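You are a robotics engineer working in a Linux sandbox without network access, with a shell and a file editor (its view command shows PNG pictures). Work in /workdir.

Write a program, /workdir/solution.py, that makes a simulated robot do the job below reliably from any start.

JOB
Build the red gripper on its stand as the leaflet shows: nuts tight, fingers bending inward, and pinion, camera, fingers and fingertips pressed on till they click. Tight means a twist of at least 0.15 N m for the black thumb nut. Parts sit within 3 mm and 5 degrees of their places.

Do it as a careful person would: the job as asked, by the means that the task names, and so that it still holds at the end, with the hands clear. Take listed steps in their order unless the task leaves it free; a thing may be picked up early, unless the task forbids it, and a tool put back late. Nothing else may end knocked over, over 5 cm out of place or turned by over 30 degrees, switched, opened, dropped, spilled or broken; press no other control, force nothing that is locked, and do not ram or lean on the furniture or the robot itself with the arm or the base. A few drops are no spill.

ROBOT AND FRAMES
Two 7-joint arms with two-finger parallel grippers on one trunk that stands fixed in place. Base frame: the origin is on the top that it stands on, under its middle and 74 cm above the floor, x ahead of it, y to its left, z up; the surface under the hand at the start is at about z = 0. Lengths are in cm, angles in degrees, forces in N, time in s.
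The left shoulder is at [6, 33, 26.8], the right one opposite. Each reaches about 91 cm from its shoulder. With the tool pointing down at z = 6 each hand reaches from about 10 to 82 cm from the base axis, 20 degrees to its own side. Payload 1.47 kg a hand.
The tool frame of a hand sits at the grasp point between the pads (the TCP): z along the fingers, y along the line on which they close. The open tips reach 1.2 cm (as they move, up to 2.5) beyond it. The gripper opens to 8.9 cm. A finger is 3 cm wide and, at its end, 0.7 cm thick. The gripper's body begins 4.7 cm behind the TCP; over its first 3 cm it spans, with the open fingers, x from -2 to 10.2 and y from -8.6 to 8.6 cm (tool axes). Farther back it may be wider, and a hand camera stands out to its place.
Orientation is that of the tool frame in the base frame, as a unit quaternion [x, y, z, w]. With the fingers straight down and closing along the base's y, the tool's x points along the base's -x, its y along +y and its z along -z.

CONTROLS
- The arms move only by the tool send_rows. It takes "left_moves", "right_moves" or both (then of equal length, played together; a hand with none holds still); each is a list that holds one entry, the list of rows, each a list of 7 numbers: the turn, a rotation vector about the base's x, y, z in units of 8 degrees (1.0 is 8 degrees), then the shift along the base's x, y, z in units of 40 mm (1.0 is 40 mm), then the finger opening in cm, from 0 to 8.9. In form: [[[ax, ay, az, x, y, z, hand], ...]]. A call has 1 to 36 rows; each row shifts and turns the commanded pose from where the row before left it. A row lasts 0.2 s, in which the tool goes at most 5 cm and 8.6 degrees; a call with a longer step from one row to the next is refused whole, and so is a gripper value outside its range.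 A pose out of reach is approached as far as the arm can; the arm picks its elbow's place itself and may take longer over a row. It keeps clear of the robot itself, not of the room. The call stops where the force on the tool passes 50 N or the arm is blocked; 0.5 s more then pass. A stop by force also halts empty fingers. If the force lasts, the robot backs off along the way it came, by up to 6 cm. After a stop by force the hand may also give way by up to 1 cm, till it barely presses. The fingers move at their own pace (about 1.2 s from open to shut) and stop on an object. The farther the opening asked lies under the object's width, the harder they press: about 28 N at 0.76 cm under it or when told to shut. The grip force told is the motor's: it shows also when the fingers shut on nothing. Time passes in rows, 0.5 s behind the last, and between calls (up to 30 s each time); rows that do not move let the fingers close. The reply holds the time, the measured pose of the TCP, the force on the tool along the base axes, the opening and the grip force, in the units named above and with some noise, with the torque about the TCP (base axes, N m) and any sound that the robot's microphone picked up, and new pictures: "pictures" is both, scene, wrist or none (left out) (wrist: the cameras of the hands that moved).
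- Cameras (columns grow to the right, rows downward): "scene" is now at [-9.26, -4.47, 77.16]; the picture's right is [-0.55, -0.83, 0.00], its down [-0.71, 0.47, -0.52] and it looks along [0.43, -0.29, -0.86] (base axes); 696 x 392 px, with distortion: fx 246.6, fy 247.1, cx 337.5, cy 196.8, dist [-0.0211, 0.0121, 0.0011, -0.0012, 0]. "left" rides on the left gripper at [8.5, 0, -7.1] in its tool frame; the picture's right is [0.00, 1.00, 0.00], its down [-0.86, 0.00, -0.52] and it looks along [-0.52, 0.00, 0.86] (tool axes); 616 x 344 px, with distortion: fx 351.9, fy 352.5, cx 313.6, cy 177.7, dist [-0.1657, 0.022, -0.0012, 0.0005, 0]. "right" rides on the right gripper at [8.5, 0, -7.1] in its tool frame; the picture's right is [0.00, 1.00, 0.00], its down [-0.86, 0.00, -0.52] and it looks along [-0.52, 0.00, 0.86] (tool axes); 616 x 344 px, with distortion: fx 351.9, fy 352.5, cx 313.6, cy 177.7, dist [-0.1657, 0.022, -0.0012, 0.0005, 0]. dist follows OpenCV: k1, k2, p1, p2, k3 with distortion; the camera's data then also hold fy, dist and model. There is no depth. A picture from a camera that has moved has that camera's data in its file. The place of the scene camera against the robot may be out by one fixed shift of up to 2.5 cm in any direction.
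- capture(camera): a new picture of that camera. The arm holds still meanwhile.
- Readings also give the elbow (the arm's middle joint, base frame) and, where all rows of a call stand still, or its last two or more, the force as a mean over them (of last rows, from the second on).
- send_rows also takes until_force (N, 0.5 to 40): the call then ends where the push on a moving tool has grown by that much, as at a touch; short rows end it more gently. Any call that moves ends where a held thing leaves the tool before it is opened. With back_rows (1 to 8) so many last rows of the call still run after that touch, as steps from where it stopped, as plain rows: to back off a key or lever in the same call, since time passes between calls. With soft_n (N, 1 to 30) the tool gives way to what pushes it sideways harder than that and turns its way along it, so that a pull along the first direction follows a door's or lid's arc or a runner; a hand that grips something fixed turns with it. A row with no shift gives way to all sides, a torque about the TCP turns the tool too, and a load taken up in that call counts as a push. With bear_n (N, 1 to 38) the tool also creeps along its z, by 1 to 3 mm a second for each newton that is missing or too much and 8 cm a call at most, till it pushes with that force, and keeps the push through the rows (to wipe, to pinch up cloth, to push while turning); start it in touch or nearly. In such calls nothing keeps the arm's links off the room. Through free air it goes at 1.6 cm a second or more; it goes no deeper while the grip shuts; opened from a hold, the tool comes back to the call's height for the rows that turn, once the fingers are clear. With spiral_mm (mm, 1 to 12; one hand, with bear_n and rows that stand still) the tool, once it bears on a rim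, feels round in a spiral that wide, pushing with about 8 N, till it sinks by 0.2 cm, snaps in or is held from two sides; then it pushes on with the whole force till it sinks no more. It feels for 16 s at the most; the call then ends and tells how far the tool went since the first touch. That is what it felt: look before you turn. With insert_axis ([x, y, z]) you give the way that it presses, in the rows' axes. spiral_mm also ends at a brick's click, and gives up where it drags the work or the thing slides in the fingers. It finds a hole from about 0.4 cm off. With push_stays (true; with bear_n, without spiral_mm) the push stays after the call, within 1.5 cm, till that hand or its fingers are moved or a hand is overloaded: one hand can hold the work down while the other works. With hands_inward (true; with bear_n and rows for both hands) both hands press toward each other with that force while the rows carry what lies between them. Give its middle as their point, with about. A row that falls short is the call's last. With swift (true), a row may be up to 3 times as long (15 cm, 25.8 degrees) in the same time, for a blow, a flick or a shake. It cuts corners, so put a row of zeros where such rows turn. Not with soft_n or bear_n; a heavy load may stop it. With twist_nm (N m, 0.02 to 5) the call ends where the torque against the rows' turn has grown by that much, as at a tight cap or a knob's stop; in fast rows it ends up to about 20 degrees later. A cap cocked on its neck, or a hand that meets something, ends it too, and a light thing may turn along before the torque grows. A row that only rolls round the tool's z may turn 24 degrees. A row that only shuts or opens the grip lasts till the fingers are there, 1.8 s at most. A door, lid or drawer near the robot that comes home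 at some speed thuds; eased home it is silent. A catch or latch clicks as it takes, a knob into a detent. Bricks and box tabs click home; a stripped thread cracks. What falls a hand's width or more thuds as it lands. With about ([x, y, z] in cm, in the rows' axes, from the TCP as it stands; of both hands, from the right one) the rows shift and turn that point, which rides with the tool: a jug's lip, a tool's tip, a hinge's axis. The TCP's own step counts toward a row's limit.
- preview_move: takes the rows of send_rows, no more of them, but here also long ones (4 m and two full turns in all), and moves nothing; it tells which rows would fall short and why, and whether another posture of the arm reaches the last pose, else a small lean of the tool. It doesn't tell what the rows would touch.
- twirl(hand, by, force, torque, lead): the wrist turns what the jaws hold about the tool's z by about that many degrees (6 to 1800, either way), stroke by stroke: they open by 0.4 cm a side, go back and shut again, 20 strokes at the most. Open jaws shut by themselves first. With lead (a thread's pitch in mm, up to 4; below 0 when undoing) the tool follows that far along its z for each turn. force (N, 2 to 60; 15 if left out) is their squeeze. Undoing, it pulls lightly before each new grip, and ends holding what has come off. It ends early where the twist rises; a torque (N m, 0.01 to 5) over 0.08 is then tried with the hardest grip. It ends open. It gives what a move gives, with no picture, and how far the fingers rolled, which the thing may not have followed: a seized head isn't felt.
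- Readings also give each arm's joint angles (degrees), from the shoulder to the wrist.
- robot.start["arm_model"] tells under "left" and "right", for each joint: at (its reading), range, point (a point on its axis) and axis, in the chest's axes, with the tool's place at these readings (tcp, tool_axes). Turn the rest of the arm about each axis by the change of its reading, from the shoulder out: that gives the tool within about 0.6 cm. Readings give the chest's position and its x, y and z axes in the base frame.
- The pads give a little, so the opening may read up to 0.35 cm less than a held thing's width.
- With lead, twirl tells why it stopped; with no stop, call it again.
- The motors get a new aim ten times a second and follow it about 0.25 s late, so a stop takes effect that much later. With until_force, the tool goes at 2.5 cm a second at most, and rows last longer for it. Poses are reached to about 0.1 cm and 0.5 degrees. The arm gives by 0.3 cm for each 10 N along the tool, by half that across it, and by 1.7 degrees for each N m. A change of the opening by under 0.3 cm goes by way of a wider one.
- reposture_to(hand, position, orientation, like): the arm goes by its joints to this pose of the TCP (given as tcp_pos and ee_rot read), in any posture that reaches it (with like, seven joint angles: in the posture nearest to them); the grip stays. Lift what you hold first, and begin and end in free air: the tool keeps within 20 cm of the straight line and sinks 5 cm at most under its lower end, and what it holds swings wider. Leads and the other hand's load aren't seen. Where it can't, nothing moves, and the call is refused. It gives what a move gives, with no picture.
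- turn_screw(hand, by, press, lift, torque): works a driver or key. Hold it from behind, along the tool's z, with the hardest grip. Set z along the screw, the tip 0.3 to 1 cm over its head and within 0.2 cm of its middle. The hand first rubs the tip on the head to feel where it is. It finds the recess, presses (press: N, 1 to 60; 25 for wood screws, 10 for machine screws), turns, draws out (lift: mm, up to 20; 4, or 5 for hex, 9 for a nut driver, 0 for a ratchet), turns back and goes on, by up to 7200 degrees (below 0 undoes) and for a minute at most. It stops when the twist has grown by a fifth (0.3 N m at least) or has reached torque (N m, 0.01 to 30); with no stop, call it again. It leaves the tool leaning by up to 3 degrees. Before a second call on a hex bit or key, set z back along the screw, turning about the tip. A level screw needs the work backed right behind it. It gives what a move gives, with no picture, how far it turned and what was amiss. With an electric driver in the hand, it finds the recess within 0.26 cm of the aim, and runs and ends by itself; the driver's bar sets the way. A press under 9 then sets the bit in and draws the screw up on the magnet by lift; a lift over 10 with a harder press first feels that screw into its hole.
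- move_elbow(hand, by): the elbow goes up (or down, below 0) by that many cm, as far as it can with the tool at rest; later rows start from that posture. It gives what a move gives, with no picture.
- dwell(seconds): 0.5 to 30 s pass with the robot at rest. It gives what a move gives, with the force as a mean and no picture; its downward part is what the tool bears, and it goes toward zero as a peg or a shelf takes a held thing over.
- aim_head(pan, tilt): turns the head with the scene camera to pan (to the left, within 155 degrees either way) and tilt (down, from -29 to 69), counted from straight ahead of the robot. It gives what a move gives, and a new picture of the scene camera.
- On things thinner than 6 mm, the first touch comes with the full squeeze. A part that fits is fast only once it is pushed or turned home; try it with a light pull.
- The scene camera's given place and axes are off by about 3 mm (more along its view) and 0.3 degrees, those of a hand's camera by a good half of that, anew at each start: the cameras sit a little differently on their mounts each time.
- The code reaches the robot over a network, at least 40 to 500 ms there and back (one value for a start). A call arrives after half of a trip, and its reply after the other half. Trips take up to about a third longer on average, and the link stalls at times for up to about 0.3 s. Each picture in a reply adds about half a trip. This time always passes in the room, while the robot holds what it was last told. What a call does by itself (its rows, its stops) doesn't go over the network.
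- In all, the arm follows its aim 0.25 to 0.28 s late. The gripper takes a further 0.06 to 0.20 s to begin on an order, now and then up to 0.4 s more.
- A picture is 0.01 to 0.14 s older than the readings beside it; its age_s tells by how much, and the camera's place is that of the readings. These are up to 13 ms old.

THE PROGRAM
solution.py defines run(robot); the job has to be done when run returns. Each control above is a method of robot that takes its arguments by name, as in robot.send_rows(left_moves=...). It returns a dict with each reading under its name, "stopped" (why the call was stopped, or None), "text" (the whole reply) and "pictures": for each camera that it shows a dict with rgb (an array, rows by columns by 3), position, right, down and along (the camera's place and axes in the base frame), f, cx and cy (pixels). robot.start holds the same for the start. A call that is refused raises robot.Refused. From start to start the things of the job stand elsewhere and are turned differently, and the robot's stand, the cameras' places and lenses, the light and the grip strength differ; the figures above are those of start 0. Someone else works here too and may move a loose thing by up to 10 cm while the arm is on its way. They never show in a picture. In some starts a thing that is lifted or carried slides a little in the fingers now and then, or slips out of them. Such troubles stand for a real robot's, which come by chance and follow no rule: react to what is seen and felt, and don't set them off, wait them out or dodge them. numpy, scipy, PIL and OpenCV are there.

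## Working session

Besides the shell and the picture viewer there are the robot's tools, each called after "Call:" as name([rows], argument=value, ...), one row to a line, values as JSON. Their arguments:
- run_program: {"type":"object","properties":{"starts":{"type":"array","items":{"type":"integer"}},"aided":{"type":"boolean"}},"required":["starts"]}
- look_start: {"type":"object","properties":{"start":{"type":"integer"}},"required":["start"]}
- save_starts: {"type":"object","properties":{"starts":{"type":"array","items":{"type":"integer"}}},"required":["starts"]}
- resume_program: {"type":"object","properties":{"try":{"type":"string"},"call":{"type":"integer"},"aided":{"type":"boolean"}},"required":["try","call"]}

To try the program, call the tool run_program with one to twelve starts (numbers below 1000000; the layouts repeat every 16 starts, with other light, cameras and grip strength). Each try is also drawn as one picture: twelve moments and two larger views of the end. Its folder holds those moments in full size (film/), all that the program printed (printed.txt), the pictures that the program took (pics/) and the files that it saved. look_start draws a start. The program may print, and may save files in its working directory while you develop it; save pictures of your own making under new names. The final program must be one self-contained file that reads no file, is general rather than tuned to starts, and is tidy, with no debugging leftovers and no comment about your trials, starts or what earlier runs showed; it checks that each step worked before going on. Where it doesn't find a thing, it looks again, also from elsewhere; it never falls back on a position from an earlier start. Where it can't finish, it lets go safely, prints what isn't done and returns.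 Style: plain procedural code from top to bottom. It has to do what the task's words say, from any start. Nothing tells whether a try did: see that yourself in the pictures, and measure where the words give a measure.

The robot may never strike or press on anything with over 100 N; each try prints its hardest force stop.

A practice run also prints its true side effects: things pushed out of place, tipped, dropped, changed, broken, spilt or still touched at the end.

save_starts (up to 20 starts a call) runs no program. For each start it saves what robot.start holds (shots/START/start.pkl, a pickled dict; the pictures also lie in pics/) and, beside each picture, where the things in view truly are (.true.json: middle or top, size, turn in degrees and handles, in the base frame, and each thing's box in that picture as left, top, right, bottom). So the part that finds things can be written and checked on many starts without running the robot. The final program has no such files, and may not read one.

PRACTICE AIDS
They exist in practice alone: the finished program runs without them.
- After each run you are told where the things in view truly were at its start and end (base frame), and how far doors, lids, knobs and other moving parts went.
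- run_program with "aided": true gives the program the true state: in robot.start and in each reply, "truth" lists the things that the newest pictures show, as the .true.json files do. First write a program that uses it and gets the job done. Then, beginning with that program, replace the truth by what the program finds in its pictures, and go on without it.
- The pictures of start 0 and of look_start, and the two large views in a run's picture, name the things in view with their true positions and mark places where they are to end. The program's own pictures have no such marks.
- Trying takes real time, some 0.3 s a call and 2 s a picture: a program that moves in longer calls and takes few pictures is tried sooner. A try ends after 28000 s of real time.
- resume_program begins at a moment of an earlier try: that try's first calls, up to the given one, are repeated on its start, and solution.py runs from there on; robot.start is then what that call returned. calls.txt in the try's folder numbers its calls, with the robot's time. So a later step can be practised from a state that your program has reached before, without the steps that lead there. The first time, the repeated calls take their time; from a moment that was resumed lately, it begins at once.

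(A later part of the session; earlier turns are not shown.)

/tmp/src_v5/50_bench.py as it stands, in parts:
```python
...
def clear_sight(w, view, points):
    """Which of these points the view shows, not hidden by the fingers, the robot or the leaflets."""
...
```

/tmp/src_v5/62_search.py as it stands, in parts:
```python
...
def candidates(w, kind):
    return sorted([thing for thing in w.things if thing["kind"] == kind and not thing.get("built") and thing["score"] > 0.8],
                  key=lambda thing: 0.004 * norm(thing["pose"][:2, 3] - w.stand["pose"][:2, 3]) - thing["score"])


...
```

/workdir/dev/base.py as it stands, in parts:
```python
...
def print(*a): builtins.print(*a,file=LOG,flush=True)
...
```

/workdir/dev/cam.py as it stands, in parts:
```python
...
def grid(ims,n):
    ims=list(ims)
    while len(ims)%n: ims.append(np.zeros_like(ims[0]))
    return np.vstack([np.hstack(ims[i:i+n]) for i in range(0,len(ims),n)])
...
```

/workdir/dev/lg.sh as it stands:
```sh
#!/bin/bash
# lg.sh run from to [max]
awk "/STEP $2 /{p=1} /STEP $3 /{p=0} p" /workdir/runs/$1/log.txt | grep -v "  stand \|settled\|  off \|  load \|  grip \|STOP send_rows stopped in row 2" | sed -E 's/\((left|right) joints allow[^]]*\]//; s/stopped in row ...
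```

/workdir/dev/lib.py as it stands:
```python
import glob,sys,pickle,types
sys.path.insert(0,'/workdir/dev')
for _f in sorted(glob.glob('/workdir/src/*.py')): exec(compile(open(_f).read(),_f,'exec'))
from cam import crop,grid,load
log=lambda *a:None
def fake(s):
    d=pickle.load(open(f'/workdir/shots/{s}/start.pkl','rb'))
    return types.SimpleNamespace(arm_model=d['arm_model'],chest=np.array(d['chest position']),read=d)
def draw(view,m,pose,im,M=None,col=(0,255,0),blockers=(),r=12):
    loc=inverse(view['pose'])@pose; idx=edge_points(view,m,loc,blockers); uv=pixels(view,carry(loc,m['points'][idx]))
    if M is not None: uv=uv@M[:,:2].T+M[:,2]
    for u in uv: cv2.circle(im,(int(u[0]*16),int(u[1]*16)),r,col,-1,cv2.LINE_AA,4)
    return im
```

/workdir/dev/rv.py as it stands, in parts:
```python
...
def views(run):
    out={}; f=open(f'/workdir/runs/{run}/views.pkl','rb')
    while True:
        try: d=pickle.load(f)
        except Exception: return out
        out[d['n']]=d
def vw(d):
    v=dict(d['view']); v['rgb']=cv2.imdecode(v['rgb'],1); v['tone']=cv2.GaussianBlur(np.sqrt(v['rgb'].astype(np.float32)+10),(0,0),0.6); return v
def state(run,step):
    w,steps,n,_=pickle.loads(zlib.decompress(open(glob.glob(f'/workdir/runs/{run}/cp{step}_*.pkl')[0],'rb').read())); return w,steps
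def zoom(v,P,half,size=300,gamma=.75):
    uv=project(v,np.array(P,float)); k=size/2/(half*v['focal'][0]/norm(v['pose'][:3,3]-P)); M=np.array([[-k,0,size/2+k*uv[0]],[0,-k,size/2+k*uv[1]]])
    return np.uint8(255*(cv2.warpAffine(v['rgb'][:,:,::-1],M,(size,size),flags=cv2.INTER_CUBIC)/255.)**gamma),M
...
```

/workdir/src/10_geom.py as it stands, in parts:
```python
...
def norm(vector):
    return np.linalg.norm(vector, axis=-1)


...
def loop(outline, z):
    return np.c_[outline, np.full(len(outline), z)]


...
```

```bash
cd /workdir && cat dev/rz.py; cat dev/rv.py; dev/lg.sh 023_start29 19 20 100; grep -n "LOST\|SLID" runs/023_*/log.txt | cut -c1-160
```

```text
# zoom on the stand with overlay of built things and the held part: rz.py run:n,n [half] [over]
exec(open('/workdir/dev/rv.py').read())
ims=[]; half=float(sys.argv[-2]); over=int(sys.argv[-1])
for a in sys.argv[1:-2]:
    r,ns=a.split(':'); V=views(r)
    for n in map(int,ns.split(',')):
        n=min(V,key=lambda m:abs(m-n)); d=V[n]; v=vw(d); st=[p for k,p,b in d['things'] if k=='stand'][0]
        im=np.uint8(255*(v['rgb'][:,:,::-1]/255.)**.7); k=half; im=cv2.resize(im,None,fx=k,fy=k,interpolation=cv2.INTER_CUBIC); M=np.array([[k,0,(k-1)/2],[0,k,(k-1)/2]])
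        if over:
            B=[(SHAPES[k_]['planes'],p) for k_,p,b in d['things'] if b]
            for k_,p,b in d['things']:
                if b: draw(v,SHAPES[k_],p,im,M,(0,255,0),[x for x in B if x[1] is not p],r=8)
            if d['held']: draw(v,SHAPES[d['held']['kind']],v['tool']@d['held']['in_hand'],im,M,(255,0,255),r=8)
        im=im[::-1,::-1].copy(); cv2.putText(im,f'{r} #{n}',(3,14),0,.5,(0,0,255),1); ims.append(im)
cv2.imwrite('/workdir/v/a.png',grid(ims,2))
exec(open('/workdir/dev/lib.py').read())
import zlib,time
np.set_printoptions(precision=3,suppress=True,linewidth=200)
def views(run):
    out={}; f=open(f'/workdir/runs/{run}/views.pkl','rb')
    while True:
        try: d=pickle.load(f)
        except Exception: return out
        out[d['n']]=d
def vw(d):
    v=dict(d['view']); v['rgb']=cv2.imdecode(v['rgb'],1); v['tone']=cv2.GaussianBlur(np.sqrt(v['rgb'].astype(np.float32)+10),(0,0),0.6); return v
def state(run,step):
    w,steps,n,_=pickle.loads(zlib.decompress(open(glob.glob(f'/workdir/runs/{run}/cp{step}_*.pkl')[0],'rb').read())); return w,steps
def zoom(v,P,half,size=300,gamma=.75):
    uv=project(v,np.array(P,float)); k=size/2/(half*v['focal'][0]/norm(v['pose'][:3,3]-P)); M=np.array([[-k,0,size/2+k*uv[0]],[0,-k,size/2+k*uv[1]]])
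    return np.uint8(255*(cv2.warpAffine(v['rgb'][:,:,::-1],M,(size,size),flags=cv2.INTER_CUBIC)/255.)**gamma),M
def show(run,ns,cols=2,over=True):
    V=views(run); ims=[]
    for n in ns:
        d=V[n]; v=vw(d); im=v['rgb'][:,:,::-1].copy()
        if over:
            for k,p,b in d['things']:
                if not b: draw(v,SHAPES[k],p,im,r=6)
        im=im[::-1,::-1].copy(); cv2.putText(im,f'{run} #{n}',(3,14),0,.5,(0,0,255),1); ims.append(im)
    return ims
if __name__=='__main__' and sys.argv[0].endswith('rv.py'):
    ims=[]
    for a in sys.argv[1:]:
        r,ns=a.split(':'); ims+=show(r,map(int,ns.split(',')))
    cv2.imwrite('/workdir/v/a.png',grid(ims,2))
1543 #444 === STEP 19 fingertip cpu 93.008
1543 #444 fetch fingertip right [24.35 26.77] 0.000 1.079 (1 0 0 0 0) [ 73  44   0  87   0  49 -22] True 8.192 1.101
1548 #447   seen ()
1548 #447 fetch fingertip right [24.482 19.78 ] 0.000 0.948 (0 0 0 0 0) [ 71  33   0 107   0  40  65] True 6.696 2.792
1554 #450   seen ()
1562 #453   peer fingertip [24.482 19.78   0.   ] True
1562 #453 fetch fingertip right [24.559 19.785] 0.000 0.808 (0 0 0 0 0) [  71   33    0  107    0   40 -113] True 10.716 2.840
1570 #456   seen ()
1576 #459   peer fingertip [24.559 19.785  0.   ] True
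1576 #459 fetch fingertip right [24.573 19.792] 0.000 0.806 (1 0 15 0 0) [ 70  27   0 121  18  19 -40] True 11.757 2.326
1584 #462   seen ()
1591 #465   peer fingertip [24.573 19.792  0.   ] True
1591 #465 fetch fingertip right [24.55 19.77] 0.000 0.803 (1 0 15 0 0) [ 73  42   0  88  -6  64 162] True 13.552 2.372
1602 #468   seen ()
1613 #471   peer fingertip [24.55 19.77  0.  ] True
1613 #471 fetch fingertip left [24.546 19.776] 0.000 0.817 (1 0 15 0 0) [ 42 -12   0 168 -17  37 151] True 13.795 2.337
1632 #478   seen ()
1638 #481   peer fingertip [24.546 19.776  0.   ] True
1638 #481 fetch fingertip left [24.425 19.872] 0.000 0.823 (0 0 -15 0 0) [ 31 -11   0 166  10  39  17] True 12.380 2.893
1646 #484   seen ()
1654 #487   peer fingertip [24.425 19.872  0.   ] True
1654 #487 fetch fingertip right [24.401 19.839] 0.000 0.823 (0 0 -15 0 0) [ 75  32   0 109 -24  39 -82] True 14.355 2.639
1672 #494   seen ()
1679 #497   peer fingertip [24.401 19.839  0.   ] True
1695 #503   peer fingertip [24.401 10.839  0.   ] True
1699 #505   peer fingertip [33.401 19.839  0.   ] True
1704 #507   peer fingertip [15.401 19.839  0.   ] True
1713 #510   peer fingertip [24.401 19.839  0.   ] True
1713 #510 fetch fingertip left [24.509 19.984] 0.000 0.804 (0 0 0 0 0) [ 67 -25 -45 176 -39  28  54] True 14.815 2.682
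1720 #513   seen ()
1726 #516   peer fingertip [24.509 19.984  0.   ] True
1735 #518   peer fingertip [24.509 10.984  0.   ] True
1740 #520   peer fingertip [33.509 19.984  0.   ] True
1745 #522   peer fingertip [15.509 19.984  0.   ] True
1751 #524   peer fingertip [24.509 19.984  0.   ] True
1751 #524 fetch fingertip left [24.542 19.438] 0.000 0.854 (0 0 15 0 0) [  29  -20    0  176   34   27 -119] True 14.870 2.051
1758 #527   seen ()
1764 #530   peer fingertip [24.542 19.438  0.   ] True
1769 #532   peer fingertip [24.542 10.438  0.   ] True
1774 #534   peer fingertip [33.542 19.438  0.   ] True
1782 #536   peer fingertip [15.542 19.438  0.   ] True
1790 #539   peer fingertip [24.542 19.438  0.   ] True
1796 #541   peer fingertip [24.542 28.438  0.   ] True
1804 #543   peer fingertip [24.542 10.438  0.   ] True
1804 #543 fetch fingertip left [24.041 19.817] 0.000 0.875 (0 0 -15 0 0) [ 42 -12   0 167 -12  39 -20] True 16.513 2.949
1813 #546   seen ()
1821 #549   peer fingertip [24.041 19.817  0.   ] True
1821 #549 fetch fingertip right [24.14 20.09] 0.000 0.820 (1 0 0 0 0) [ 71  33   0 106   0  40  55] True 17.384 2.289
1840 #556   seen ()
1850 #559   peer fingertip [24.14 20.09  0.  ] True
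1867 #565   peer fingertip [24.14 11.09  0.  ] True
1873 #567   peer fingertip [33.14 20.09  0.  ] True
1882 #570   peer fingertip [15.14 20.09  0.  ] True
1890 #573   peer fingertip [24.14 20.09  0.  ] True
1897 #576   peer fingertip [24.14 29.09  0.  ] True
1902 #578   peer fingertip [24.14 11.09  0.  ] True
1907 #580   peer fingertip [33.14 20.09  0.  ] True
1911 #582   peer fingertip [15.14 20.09  0.  ] True
1916 #584   peer fingertip [24.14 20.09  0.  ] True
1916 #584 fetch fingertip right [24.542 19.472] 0.000 0.902 (0 0 -15 0 0) [  70   27    0  123   -9   16 -163] True 14.791 2.260
1934 #591   seen ()
1940 #594   peer fingertip [24.542 19.472  0.   ] True
1957 #600   peer fingertip [24.542 10.472  0.   ] True
1962 #602   peer fingertip [33.542 19.472  0.   ] True
1969 #604   peer fingertip [15.542 19.472  0.   ] True
1976 #606   peer fingertip [24.542 19.472  0.   ] True
1981 #608   peer fingertip [24.542 28.472  0.   ] True
1990 #610   peer fingertip [24.542 10.472  0.   ] True
1996 #612   peer fingertip [33.542 19.472  0.   ] True
2000 #614   peer fingertip [15.542 19.472  0.   ] True
2004 #616   peer fingertip [24.542 19.472  0.   ] True
2004 #616 fetch fingertip left [24.561 19.433] 0.000 0.898 (0 0 -15 0 0) [ 31 -11   0 166  12  39  20] True 16.310 2.725
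2010 #619   seen ()
2017 #622   peer fingertip [24.561 19.433  0.   ] True
2017 #622 fetch fingertip left [24.304 19.736] 0.000 0.804 (1 0 -30 -0.900 0.700) [ 18 -20   0 176  56  37  43] False 23.165 0.398
2024 #625   seen ()
2030 #628   peer fingertip [24.304 19.736  0.   ] True
2038 #630   peer fingertip [24.304 10.736  0.   ] True
2046 #632   peer fingertip [33.304 19.736  0.   ] True
2053 #634   peer fingertip [15.304 19.736  0.   ] True
2058 #636   peer fingertip [24.304 19.736  0.   ] True
2063 #638   peer fingertip [24.304 28.736  0.   ] True
2068 #640   peer fingertip [24.304 10.736  0.   ] True
2068 #640 fetch fingertip left [24.593 18.686] 90.000 0.886 (1 0 -30 0.900 0.700) [ -56   11   35  166 -121  -26 -165] False 31.741 0.650
2082 #645   seen ()
2086 #646   no way left [ -55   -6   30  163 -134  -46 -151] [ 47 -41   0 166 -14  59 115] 0
2086 #646   no way left [ -55   -6   30  163 -134  -46 -151] [ 47 -48   0 172 -16  55  86] 0
2096 #650   peer fingertip [24.593 18.686  0.74 ] True
2096 #650 fetch fingertip left [24.475 18.683] 90.000 0.805 (1 0 -30 0.900 0.700) [ -56   11   35  166 -121  -26 -165] False 37.330 0.266
2111 #656   seen ()
2123 #661   peer fingertip [24.475 18.683  0.74 ] True
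2123 #661 fetch fingertip left [24.433 18.694] 90.000 0.813 (1 0 -30 0.900 0.700) [ -56   11   35  167 -121  -26 -166] False 41.447 0.261
2138 #667   seen ()
2150 #672   peer fingertip [24.433 18.694  0.74 ] True
2150 #672 fetch fingertip left [24.389 18.746] 90.000 0.835 (1 180 -30 0 0) [ 50  -1   0 157 -21  52 -17] False 43.380 2.345
2158 #675   seen ()
2165 #678   peer fingertip [24.389 18.746  0.74 ] True
2170 #680   peer fingertip [24.389  9.746  0.74 ] True
2174 #682   peer fingertip [33.389 18.746  0.74 ] True
2174 #682 fetch fingertip left [24.856 19.858] 0.000 0.909 (1 0 30 0 0) [  22    0    0  155   18   53 -164] False 17.622 1.912
runs/023_start23/log.txt:33:160 #74 LOST servo [17.922 19.47  11.431]
runs/023_start26/log.txt:116:341 #172 SLID False [ -0.327  -0.      0.037  -0.    -23.502  -0.   ] 0.543
runs/023_start26/log.txt:152:423 #219 SLID False [ 0.042  0.     0.627  0.     5.227 -0.   ] 0.551
runs/023_start28/log.txt:104:375 #159 SLID False [-0.007  0.    -0.313  0.    -0.206 -0.   ] 0.612
runs/023_start28/log.txt:116:414 #176 SLID False [-0.021 -0.    -0.421 -0.     0.316 -0.   ] 0.706
runs/023_start28/log.txt:120:428 #179 LOST deck [ 56.    -25.949   9.83 ]
runs/023_start28/log.txt:351:1561 #420 LOST camera [21.592 35.287 10.024]
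runs/023_start29/log.txt:73:265 #117 LOST sleeve [ 15.25  -12.129  10.167]
runs/023_start34/log.txt:13:103 #51 SLID True [ -0.127  -0.     -0.017  -0.    -35.204   0.   ] 0.930
runs/023_start34/log.txt:106:343 #168 LOST sleeve [24.39  21.71  12.665]
runs/023_start38/log.txt:135:416 #211 SLID False [-0.001  0.    -0.532  0.     0.298 -0.   ] 0.590
runs/023_start38/log.txt:146:447 #227 LOST deck [ 29.265 -27.941  14.68 ]
runs/023_start47/log.txt:170:390 #220 SLID False [ 0.055  0.     0.024 -0.    24.72   0.   ] 0.487
runs/023_start47/log.txt:182:422 #237 SLID False [ 0.043  0.    -0.38   0.    -0.047 -0.   ] 0.716
runs/023_start47/log.txt:193:454 #253 LOST cover [29.215 16.188 14.66 ]
```

```bash
cd /workdir && python3 dev/rv.py 023_start23:77,86,92,107 023_start38:238,246 023_start47:258,260
```

```text
(no output)
```

View /workdir/v/a.png

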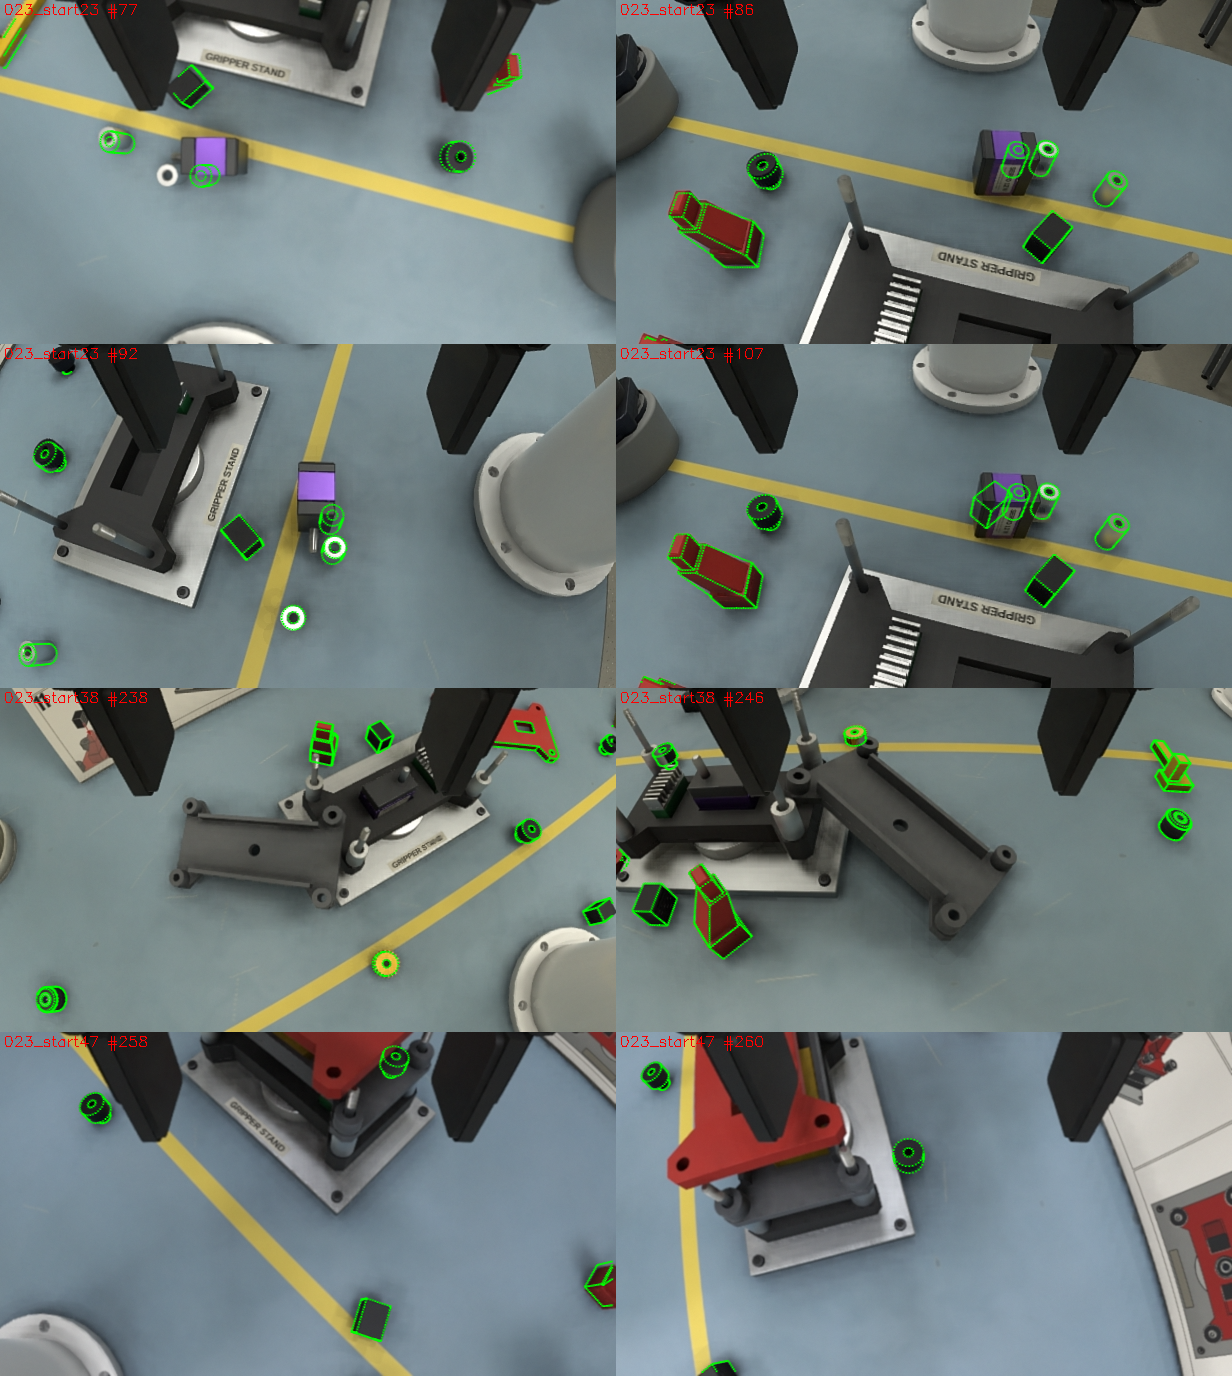

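```bash
cd /workdir && grep -n "heard" runs/023_*/texts.txt | grep -v "heard: snap" | sed -E 's/(time: [0-9.]*).*(heard[^|]*).*/\1 \2/' | cut -c1-200; grep -n "left the tool" runs/0[12]*/texts.txt | cut -c1-100; dev/lg.sh 023_start26 5 8 80
```

```text
runs/012_start2/texts.txt:83:118 send_rows {} time: 225.2 | left_tcp_pos: [-4.6, 62.15, 37.99] | lef
runs/023_start23/texts.txt:51:74 send_rows {} time: 160.2 | left_tcp_pos: [-1.92, 78.38, 35.99] | le
runs/023_start28/texts.txt:125:179 reposture_to {'hand': 'right'} time: 427.6 | left_tcp_pos: [-1.97
runs/023_start28/texts.txt:307:420 send_rows {} time: 1560.9 | left_tcp_pos: [-2.03, 78.16, 35.92] |
runs/023_start29/texts.txt:78:117 send_rows {} time: 264.6 | left_tcp_pos: [-1.83, 78.33, 35.93] | l
runs/023_start38/texts.txt:162:227 reposture_to {'hand': 'right'} time: 446.9 | left_tcp_pos: [-1.8,
runs/023_start47/texts.txt:178:253 reposture_to {'hand': 'left'} time: 454.1 | left_tcp_pos: [29.23,
282 #146 === STEP 5 sleeve cpu 41.929
282 #146 fetch sleeve left [25.171 38.314] 0.000 0.801 (0 0 15 0 0.700) [ -21  -19    0  171    9   42 -164] True 15.829 0.245
282 #146   no way right [65 31  1 86 -1 63  6] [-100  -21    0   79    0  122    0] 0
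296 #150   seen (([25.199 38.341] 0.700 0.878 0.000))
303 #153   down False [-0.005 -0.06   0.14 ]
306 #156 bring [22.983 13.853 15.689] [  42  -16    0  161   13   47 -148] 1.703 0.795
312 #161   sink 4 [0.066 0.043 5.831] (1.000 0.100 -0.100) (0.020 0.000 0.020) True 
321 #162   spiral [-0.604  0.063  1.541]   went: [-0.68, 0.02, -4.29] 
328 #167   sink 4 [ 0.116 -0.031  5.792] (0.600 0.400 1.300) (0.040 0.050 -0.010) True 
335 #168   spiral [ 0.826 -0.031  5.162]   went: [0.64, 0.07, -0.57] 
337 #170 set down sleeve [52. 40.  0.] 0.000 [ -13   19    0  129   26   35 -111] -3.290 -18.143
341 #172 SLID False [ -0.327  -0.      0.037  -0.    -23.502  -0.   ] 0.543
341 #172 set down sleeve [52. 40.  0.] 0.000 [ -25   26    0  123   50   53 -139] -3.189 -18.326
348 #175   down True [-0.031 -0.     0.775]
351 #177 fetch sleeve left [52. 40.] 0.000 1.300 (0 0 0 0 0) [  -9   19    0  130    0   31 -114] True 5.088 4.000
354 #180   seen ()
354 #180 fetch sleeve left [52. 40.] 0.000 1.000 (0 0 -15 0.900 0) [ -3  21   0 126 -23  39 -59] True 14.757 0.253
361 #184   seen ()
366 #187   peer sleeve [52. 40.  0.] True
369 #189   peer sleeve [25.171 38.314  0.   ] True
372 #191   peer sleeve [40.43   2.853  0.   ] True
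372 #191 fetch sleeve left [46.316  7.186] 0.000 1.142 (0 0 0 0 0) [ 33  21   0 127   0  33 -70] True 5.144 1.754
376 #194   seen (([46.281  7.199] 0.847 0.614 0.000))
382 #196   down False [0.008 0.055 0.037]
386 #199 bring [22.523 13.811 15.309] [  49  -26    0  171    0   35 -101] 2.371 0.737
396 #204   sink 4 [ 0.026  0.049 -0.023] (0.700 0.000 -0.400) (-0.010 0.010 -0.010) True 
400 #207   built sleeve [-0.051 -0.054 -0.     0.   ] 0.800
400 #207   fastened True True
400 #207 === STEP 6 deck cpu 55.482
407 #210   peer deck [53.307 49.641  0.   ] True
407 #210 fetch deck left [53.447 48.032] 0.000 0.904 (0 0 0 0 0) [-18  24   0 122   0  34  34] True 3.517 1.400
410 #213   seen (([53.387 47.988] 0.907 0.447 0.000))
416 #214   down False [ 0.005  0.005 -0.08 ]
419 #217 bring [29.126 15.979 14.606] [ 36 -21   0 164   0  37 -99] 1.517 1.722
423 #219 SLID False [ 0.042  0.     0.627  0.     5.227 -0.   ] 0.551
429 #220 set down deck [40. 34.  0.] 0.000 [ -1   4   0 152  -5  29 -26] -3.691 -20.084
437 #224   down True [-0.071 -0.098 -0.045]
441 #226 fetch deck left [40. 34.] 0.000 1.300 (0 0 0 0 0) [ -2   2   0 156   0  22 -32] True 3.286 4.000
443 #229   seen (([39.944 33.961] 0.940 0.747 0.000))
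448 #230   down False [-0.122 -0.017 -0.007]
452 #233 bring [29.205 16.074 14.673] [ 36 -21   0 164   0  37 -99] 1.518 1.744
462 #239   sink 4 [ 0.046 -0.062  0.055] (0.700 0.000 -1.000) (-0.030 0.010 -0.010) True 
465 #242   built deck [-0.014  0.063  0.     0.009] 0.713
465 #242   fastened True True
465 #242 === STEP 7 pinion cpu 64.606
465 #242 fetch pinion left [52.572 27.425] 0.000 1.160 (0 0 0 0 0) [  7  20   0 129   0  31 -25] True 6.382 3.235
470 #245   seen (([52.502 27.512] 0.921 0.498 0.250))
474 #246   down False [ 0.002 -0.038  0.028]
478 #249 bring [29.223 16.002 15.014] [ 36 -22   0 163   0  40  -8] 2.696 0.463
480 #251   built servo [-0.033 -0.048  0.    -0.   ] 0.684
485 #254   sink 4 [-0.026 -0.052  0.036] (-0.500 0.100 -1.500) (-0.020 -0.020 0.020) True heard: snap
488 #257   built pinion [ 0.001 -0.029 -0.     0.   ] 0.558
488 #257   fastened True True
```

```bash
cd /workdir && dev/lg.sh 023_start28 6 7 60; dev/lg.sh 023_start28 15 16 60;  dev/lg.sh 023_start29 3 5 40 | grep -A14 LOST; dev/lg.sh 023_start34 0 1 20; grep -A10 LOST runs/023_start34/log.txt | cut -c1-150
```

```text
341 #145 === STEP 6 deck cpu 34.062
341 #145 fetch deck right [14.438 15.675] 0.000 1.184 (0 0 0 0 0) [ 80  24   0 123   0  33 -10] True 11.325 1.683
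361 #152   seen (([14.017 15.89 ] 0.932 0.735 0.000))
367 #153   down False [ 0.013 -0.043  0.002]
372 #156 bring [29.416 12.129 14.594] [ 63  18   0 118   0  43 -27] 2.518 1.880
375 #159 SLID False [-0.007  0.    -0.313  0.    -0.206 -0.   ] 0.612
382 #160 set down deck [ 56. -26.   0.] 0.000 [   8   25    0  120    0   35 -112] -3.212 -18.703
392 #164   down True [-0.006 -0.025  0.046]
396 #166 fetch deck right [ 56. -26.] 0.000 1.300 (0 0 0 0 0) [   8   25    0  121    0   34 -112] True 3.967 4.000
399 #169   seen (([ 56.01  -26.002] 0.930 0.711 0.000))
404 #170   down False [ 0.002  0.009 -0.062]
409 #173 bring [29.24  12.073 14.595] [ 63  18   0 119   0  43 -27] 2.526 1.895
414 #176 SLID False [-0.021 -0.    -0.421 -0.     0.316 -0.   ] 0.706
421 #177 set down deck [ 56. -26.   0.] 0.000 [  8  25   0 120   0  35 -52] -3.212 -18.709
428 #179 STOP reposture_to stopped (right hand): the held thing left the tool; the commanded pose is now the measured one
428 #179 set down deck [ 56. -26.   0.] 0.000 [  8  25   0 120   0  35 -22] -3.213 None
428 #179 LOST deck [ 56.    -25.949   9.83 ]
428 #179 set down deck [ 56. -26.   0.] 0.000 [  8  25   0 120   0  35  37] -3.212 None
428 #179 set down deck [ 56. -26.   0.] 0.000 [  8  25   0 121   0  34  97] -3.211 None
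432 #182   peer deck [ 56.    -25.949   0.   ] True
437 #185   peer deck [ 56.    -16.949   0.   ] True
437 #185 fetch deck right [ 56.112 -25.805] 0.000 1.238 (0 0 0 0 0) [  8  25   0 120   0  34 -53] True 4.113 4.000
444 #189   seen (([ 56.166 -25.829] 0.935 0.746 0.000))
450 #190   down False [ 0.003 -0.016  0.034]
454 #193 bring [29.227 12.051 14.71 ] [ 63  18   0 119   0  43 -27] 2.527 1.941
470 #199   sink 4 [0.024 0.02  0.043] (-0.100 0.600 0.300) (0.010 0.050 -0.040) True 
474 #202   built deck [-0.044 -0.045  0.    -0.001] 0.715
474 #202   fastened True True
1506 #399 === STEP 15 camera cpu 70.747
1506 #399 fetch camera right [19.366 35.497] 0.000 1.374 (0 0 -15 0 0) [75 57  0 65 18 56 93] True 16.307 2.395
1524 #405 REFUSED reposture_to it found no way there; nothing moved
1526 #406 REFUSED reposture_to it found no way there; nothing moved
1528 #407 REFUSED reposture_to it found no way there; nothing moved
1530 #408 REFUSED reposture_to it found no way there; nothing moved
1532 #409 REFUSED reposture_to it found no way there; nothing moved
1532 #408   no way right [60 38 -1 73  1 69 93] [73 51  0 64 17 63 94] 3
1534 #410 REFUSED reposture_to it found no way there; nothing moved
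1536 #411 REFUSED reposture_to it found no way there; nothing moved
1536 #410 fetch camera right [19.366 35.497] 0.000 1.374 (0 0 -15 0 0) [ 76  51   0  77  16  42 123] True 15.461 0.465
1539 #412 REFUSED reposture_to it found no way there; nothing moved
1539 #412 REFUSED reposture_to it found no way there; nothing moved
1539 #412 REFUSED reposture_to it found no way there; nothing moved
1539 #411   no way right [59 37  0 65  0 78 94] [ 75  40   0  81  14  50 124] 3
1543 #413 REFUSED reposture_to it found no way there; nothing moved
1543 #413 REFUSED reposture_to it found no way there; nothing moved
1543 #412 fetch camera right [19.366 35.497] 0.000 1.374 (0 0 -15 -0.450 0) [75 68  0 43 15 74 68] True 16.539 1.597
1549 #415   seen (([19.28  35.435] 0.846 0.715 0.200))
1556 #417   down False [0.007 0.042 0.011]
1561 #420 STOP send_rows stopped in row 7 (right hand): the held thing left the tool; the commanded pose is now the measured one
1561 #420 LOST camera [21.592 35.287 10.024]
1577 #426   peer camera [21.592 35.287  0.   ] True
1577 #426 fetch camera left [20.041 37.119] 0.000 1.518 (0 0 0 0 0) [  24   -7  -35  164  169  -22 -118] True 14.400 1.775
1587 #430   seen (([20.079 37.161] 0.847 0.770 0.200))
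1593 #431   down False [0.041 0.077 0.015]
1598 #434 bring [29.553 12.068 15.936] [ 41 -20   0 157   0  43  41] 2.164 0.604
1600 #436 REFUSED reposture_to it found no way there; nothing moved
1600 #436 REFUSED reposture_to it found no way there; nothing moved
1608 #440   built cover [ 0.018 -0.014  0.    -0.039] 0.814
1615 #443   sink 4 [0.003 0.007 0.254] (1.300 0.500 -0.800) (-0.020 0.010 0.010) True heard: snap
1618 #446   built camera [-0.005 -0.043  0.     0.   ] 0.692
1618 #446   fastened True True
265 #117 LOST sleeve [ 15.25  -12.129  10.167]
265 #117 fetch sleeve right [19.526 -6.448] 0.000 1.054 (0 0 0 0 0) [ 63  -6   0 164   0  22  39] True 8.058 4.000
268 #120   seen (([19.479 -6.461] 0.871 0.797 0.000))
275 #122   down False [ 0.021 -0.008 -0.048]
280 #125 bring [ 26.233 -21.739  15.169] [ 29 -32   0 175   0  37 -61] 3.679 0.596
288 #130   sink 4 [-0.017  0.044  5.753] (-0.600 0.000 0.700) (-0.030 0.020 -0.010) True 
293 #131   spiral [-0.017 -0.086 -0.027]   went: [-0.06, -0.12, -5.73] 
297 #134   built sleeve [ 0.046  0.011  0.    -0.   ] 0.618
297 #134   fastened True True
50 #29 === STEP 0 driver cpu 16.690
50 #29 fetch driver left [53.704 37.467] 0.000 1.414 (0 0 0 0 0) [ -5  19   0 126   0  35  22] True 5.847 3.957
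82 #38 calibrate left 3 [ 0.004  0.06  -0.045  0.148  0.116  0.066 -0.03  -0.114 -0.066] 0.784 [29.288 11.863  0.   ]
89 #42   seen (([53.713 37.396] 0.832 0.742 0.250))
94 #43   down False [ 0.026 -0.014 -0.076]
97 #46 bring [29.166  8.316 16.503] [ 47  -7   0 155   0  32  47] 2.309 0.527
103 #51 SLID True [ -0.127  -0.     -0.017  -0.    -35.204   0.   ] 0.930
107 #52 set down driver [58. 40.  0.] 0.000 [ -10   21    0  129 -106   12  123] -2.834 -18.322
117 #57   down True [-0.032  0.015  0.792]
120 #59 fetch driver left [58. 40.] 0.000 1.300 (0 0 0 0 0) [ -8  26   0 116   0  39  22] True 4.873 4.000
124 #62   seen ()
124 #62 fetch driver left [59.535 40.966] 0.000 1.451 (0 0 0 0 0) [ -8  28   0 112   0  40  22] True 8.032 4.000
126 #64   seen (([59.551 40.996] 0.750 0.786 0.250))
131 #65   down False [-0.092 -0.048 -0.008]
135 #68 bring [29.099  8.298 16.591] [ 47  -7   0 155   0  32  47] 2.210 0.572
146 #74   sink 4 [ 0.034 -0.017 -0.042] (-0.400 0.600 0.400) (-0.010 -0.020 0.020) True 
151 #77   built driver [ 0.004  0.069 -0.     0.21 ] 0.709
151 #77   fastened True True
343 #168 LOST sleeve [24.39  21.71  12.665]
348 #171   peer sleeve [24.39 21.71  0.  ] True
348 #171 fetch sleeve right [24.266 21.791] 0.000 1.430 (0 0 0 0 0.700) [ 72  35   0 102   0  43 -18] True 10.743 0.495
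359 #175   seen (([24.278 21.849] 0.700 0.682 0.000))
366 #178   down False [ 0.002 -0.009 -0.03 ]
368 #179   grip 1.370 28.400 (-0.200 0.200 -0.200)
368 #180   load sleeve [ 0.044 -0.007  0.     0.     0.     0.   ] 0.673
370 #181 bring [26.037  5.688 15.867] [  63    8    0  135    0   37 -147] 3.090 0.763
374 #184   stand [29.343 11.915 -0.003] [-0.015  0.156 -0.003 -0.003 -0.001 -0.07 ] 0.751
374 #184   load sleeve [-0.009  0.    -0.     0.     0.    -0.   ] 0.681
376 #186   stand [29.322 11.904 -0.008] [ 0.011 -0.021 -0.008 -0.003 -0.002 -0.014] 0.743
```

```bash
cd /workdir
python3 dev/rv.py 023_start26:150,180,189 023_start29:447,450,453; awk "/STEP 0 /{p=1} /STEP 6 /{p=0} p" runs/023_start26/log.txt | grep "fetch\|seen\|peer\|STEP" | cut -c1-140
```

```text
54 #29 === STEP 0 driver cpu 18.322
54 #29 fetch driver right [24.165 25.427] 0.000 1.420 (0 0 0 0 0) [73 40  0 92  0 48 -2] True 9.852 1.256
86 #39   seen (([24.105 25.281] 0.700 0.787 0.250))
107 #52 === STEP 1 servo cpu 20.059
107 #52 fetch servo left [20.42  32.731] 0.000 1.233 (0 180 0 0 0) [  44  -13  -35  165  163  -27 -101] True 16.019 1.190
131 #65   seen (([20.268 32.566] 0.856 0.742 -0.000))
158 #81 === STEP 2 sleeve cpu 24.931
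158 #81 fetch sleeve left [40.545  3.034] 0.000 1.344 (0 0 0 0 0) [ 41  18   0 131   0  31 117] True 4.370 2.467
160 #83   seen (([40.43   2.853] 0.818 0.713 0.000))
170 #87 fetch sleeve left [44.898 25.412] 0.000 1.294 (0 0 0 0 0) [ 11   9   0 144   0  26 131] True 4.249 3.280
172 #89   seen (([44.781 25.312] 0.863 0.692 0.000))
196 #102 === STEP 3 sleeve cpu 27.345
196 #102 fetch sleeve left [53.278 42.878] 0.000 1.357 (0 0 0 0 0) [-12  21   0 126   0  33 108] True 4.247 4.000
199 #105   seen (([53.212 42.896] 0.832 0.657 0.000))
224 #118 === STEP 4 sleeve cpu 28.663
224 #118 fetch sleeve left [25.35  38.482] 0.000 1.196 (0 0 15 0 0) [ -21  -17    0  170    9   40 -164] True 10.361 3.772
237 #122   seen (([25.171 38.314] 0.700 0.751 0.000))
237 #122 fetch sleeve left [40.43   2.853] 0.000 1.122 (0 0 0 0 0) [ 41  18   0 131   0  31 -64] True 5.020 2.420
242 #125   seen ()
242 #125 fetch sleeve left [25.171 38.314] 0.000 1.101 (0 0 15 -0.900 0) [ 61 -15 -35 176 115 -25 -47] True 25.716 0.341
249 #129   seen ()
249 #129 fetch sleeve right [22.295 18.683] 0.000 1.038 (0 0 0 0 0.700) [ 73  29   0 111   0  40  25] True 12.622 0.463
260 #133   seen (([22.296 18.666] 0.700 0.750 -0.180))
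282 #146 === STEP 5 sleeve cpu 41.929
282 #146 fetch sleeve left [25.171 38.314] 0.000 0.801 (0 0 15 0 0.700) [ -21  -19    0  171    9   42 -164] True 15.829 0.245
296 #150   seen (([25.199 38.341] 0.700 0.878 0.000))
351 #177 fetch sleeve left [52. 40.] 0.000 1.300 (0 0 0 0 0) [  -9   19    0  130    0   31 -114] True 5.088 4.000
354 #180   seen ()
354 #180 fetch sleeve left [52. 40.] 0.000 1.000 (0 0 -15 0.900 0) [ -3  21   0 126 -23  39 -59] True 14.757 0.253
361 #184   seen ()
366 #187   peer sleeve [52. 40.  0.] True
369 #189   peer sleeve [25.171 38.314  0.   ] True
372 #191   peer sleeve [40.43   2.853  0.   ] True
372 #191 fetch sleeve left [46.316  7.186] 0.000 1.142 (0 0 0 0 0) [ 33  21   0 127   0  33 -70] True 5.144 1.754
376 #194   seen (([46.281  7.199] 0.847 0.614 0.000))
```

View /workdir/v/a.png

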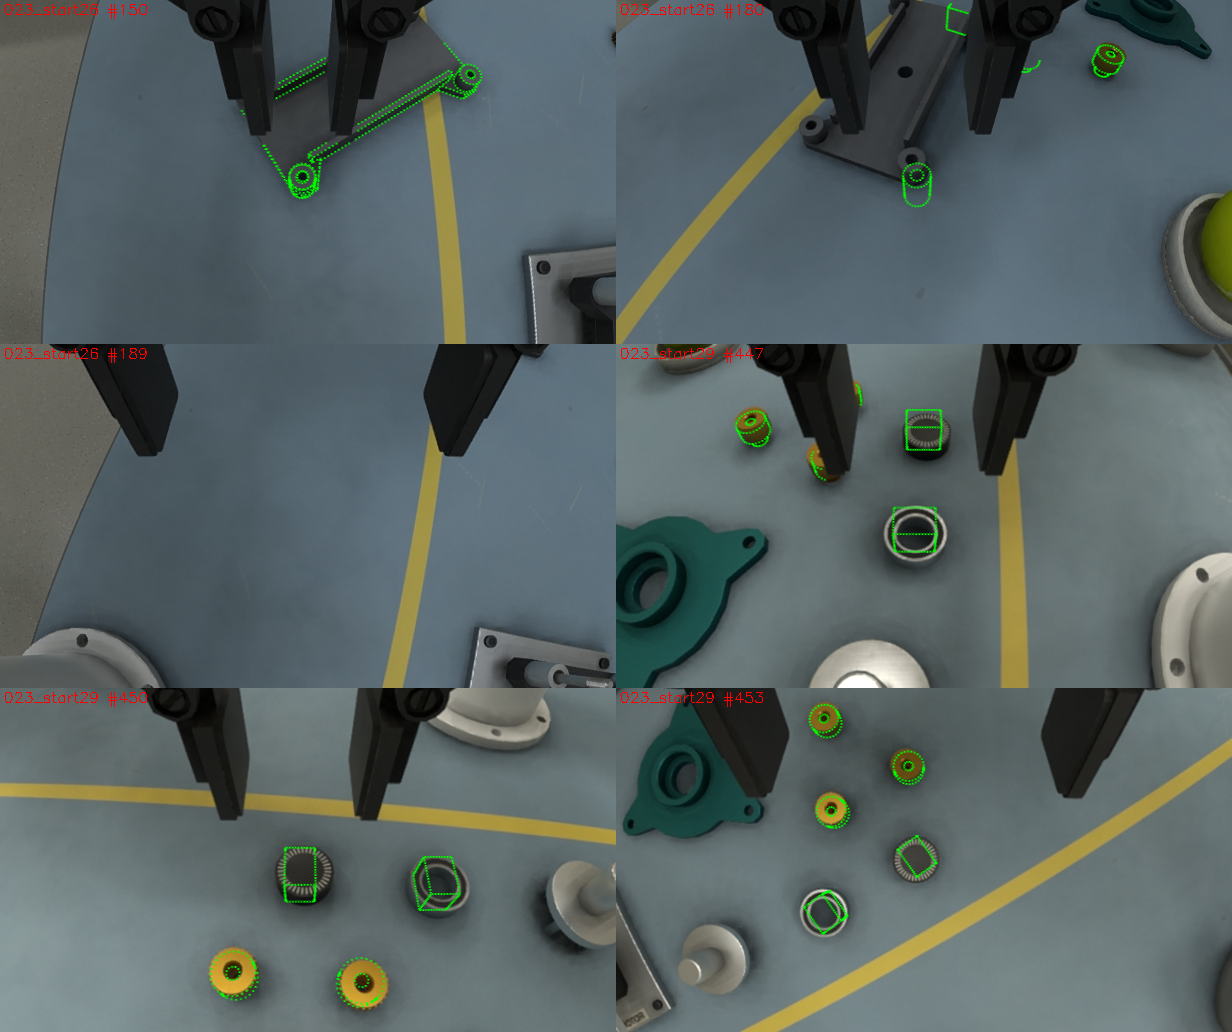

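```bash
cd /workdir && cat > dev/t49.py <<'E'
exec(open('/workdir/dev/rv.py').read())
for step in (0,10,11,18,19):
    w,steps=state('023_start29',step)
    print(step,[(t['kind'],t['pose'][:2,3].round(1).tolist(),round(t['score'],2)) for t in w.things if not t.get('built') and (t['kind']=='fingertip' or norm(t['pose'][:2,3]-[44.4,-48.4])<8)])
    print('   clutter',[((c['low']+c['high'])[:2]/2).round(1).tolist() for c in w.clutter if norm((c['low']+c['high'])[:2]/2-[44,-48])<15], 'hints',w.hints)
V=views('023_start29')
ns=[]
for n,d in V.items():
    v=vw(d); p=np.array([[44.4,-48.4,1.]])
    if clear_sight(w,v,p)[0]: ns.append(n); 
print(ns)
ims=[]
for n in ns[:24]:
    v=vw(V[n]); im,M=zoom(v,np.array([44.4,-48.4,1.]),7,200); cv2.putText(im,str(n),(3,14),0,.5,(0,0,255),1); ims.append(im)
cv2.imwrite('/workdir/v/a.png',grid(ims,6))
E
python3 dev/t49.py; cat dev/lib.py
```

```text
0 [('fingertip', [24.3, 26.8], np.float64(1.08)), ('fingertip', [24.5, 19.8], np.float64(0.95)), ('cover', [40.4, -48.9], np.float64(1.29)), ('fingertip', [52.0, -51.7], np.float64(1.31)), ('fingertip', [38.6, -66.9], np.float64(1.25))]
   clutter [] hints []
10 [('fingertip', [24.3, 26.8], np.float64(1.08)), ('fingertip', [24.5, 19.8], np.float64(0.95)), ('cover', [40.4, -48.9], np.float64(1.29)), ('fingertip', [52.0, -51.7], np.float64(1.31)), ('fingertip', [38.6, -66.9], np.float64(1.25))]
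   clutter [] hints []
11 [('fingertip', [24.3, 26.8], np.float64(1.08)), ('fingertip', [24.5, 19.8], np.float64(0.95)), ('fingertip', [38.6, -66.9], np.float64(1.25)), ('fingertip', [51.9, -51.5], np.float64(1.17))]
   clutter [] hints []
18 [('fingertip', [24.3, 26.8], np.float64(1.08)), ('fingertip', [24.5, 19.8], np.float64(0.95)), ('fingertip', [51.9, -51.5], np.float64(1.17)), ('fingertip', [38.4, -66.7], np.float64(1.09))]
   clutter [] hints []
19 [('fingertip', [24.3, 26.8], np.float64(1.08)), ('fingertip', [24.5, 19.8], np.float64(0.95))]
   clutter [[44.6, -48.4]] hints [('fingertip', array([ 51.797, -51.547,   0.   ])), ('fingertip', array([ 51.797, -51.547,   0.   ]))]
[26, 28, 32, 47, 84, 86, 91, 148, 150, 155, 261, 284, 286, 334, 336, 347, 404, 410, 416, 420]
import glob,sys,pickle,types
sys.path.insert(0,'/workdir/dev')
for _f in sorted(glob.glob('/workdir/src/*.py')): exec(compile(open(_f).read(),_f,'exec'))
from cam import crop,grid,load
log=lambda *a:None
def fake(s):
    d=pickle.load(open(f'/workdir/shots/{s}/start.pkl','rb'))
    return types.SimpleNamespace(arm_model=d['arm_model'],chest=np.array(d['chest position']),read=d)
def draw(view,m,pose,im,M=None,col=(0,255,0),blockers=(),r=12):
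    loc=inverse(view['pose'])@pose; idx=edge_points(view,m,loc,blockers); uv=pixels(view,carry(loc,m['points'][idx]))
    if M is not None: uv=uv@M[:,:2].T+M[:,2]
    for u in uv: cv2.circle(im,(int(u[0]*16),int(u[1]*16)),r,col,-1,cv2.LINE_AA,4)
    return im
```

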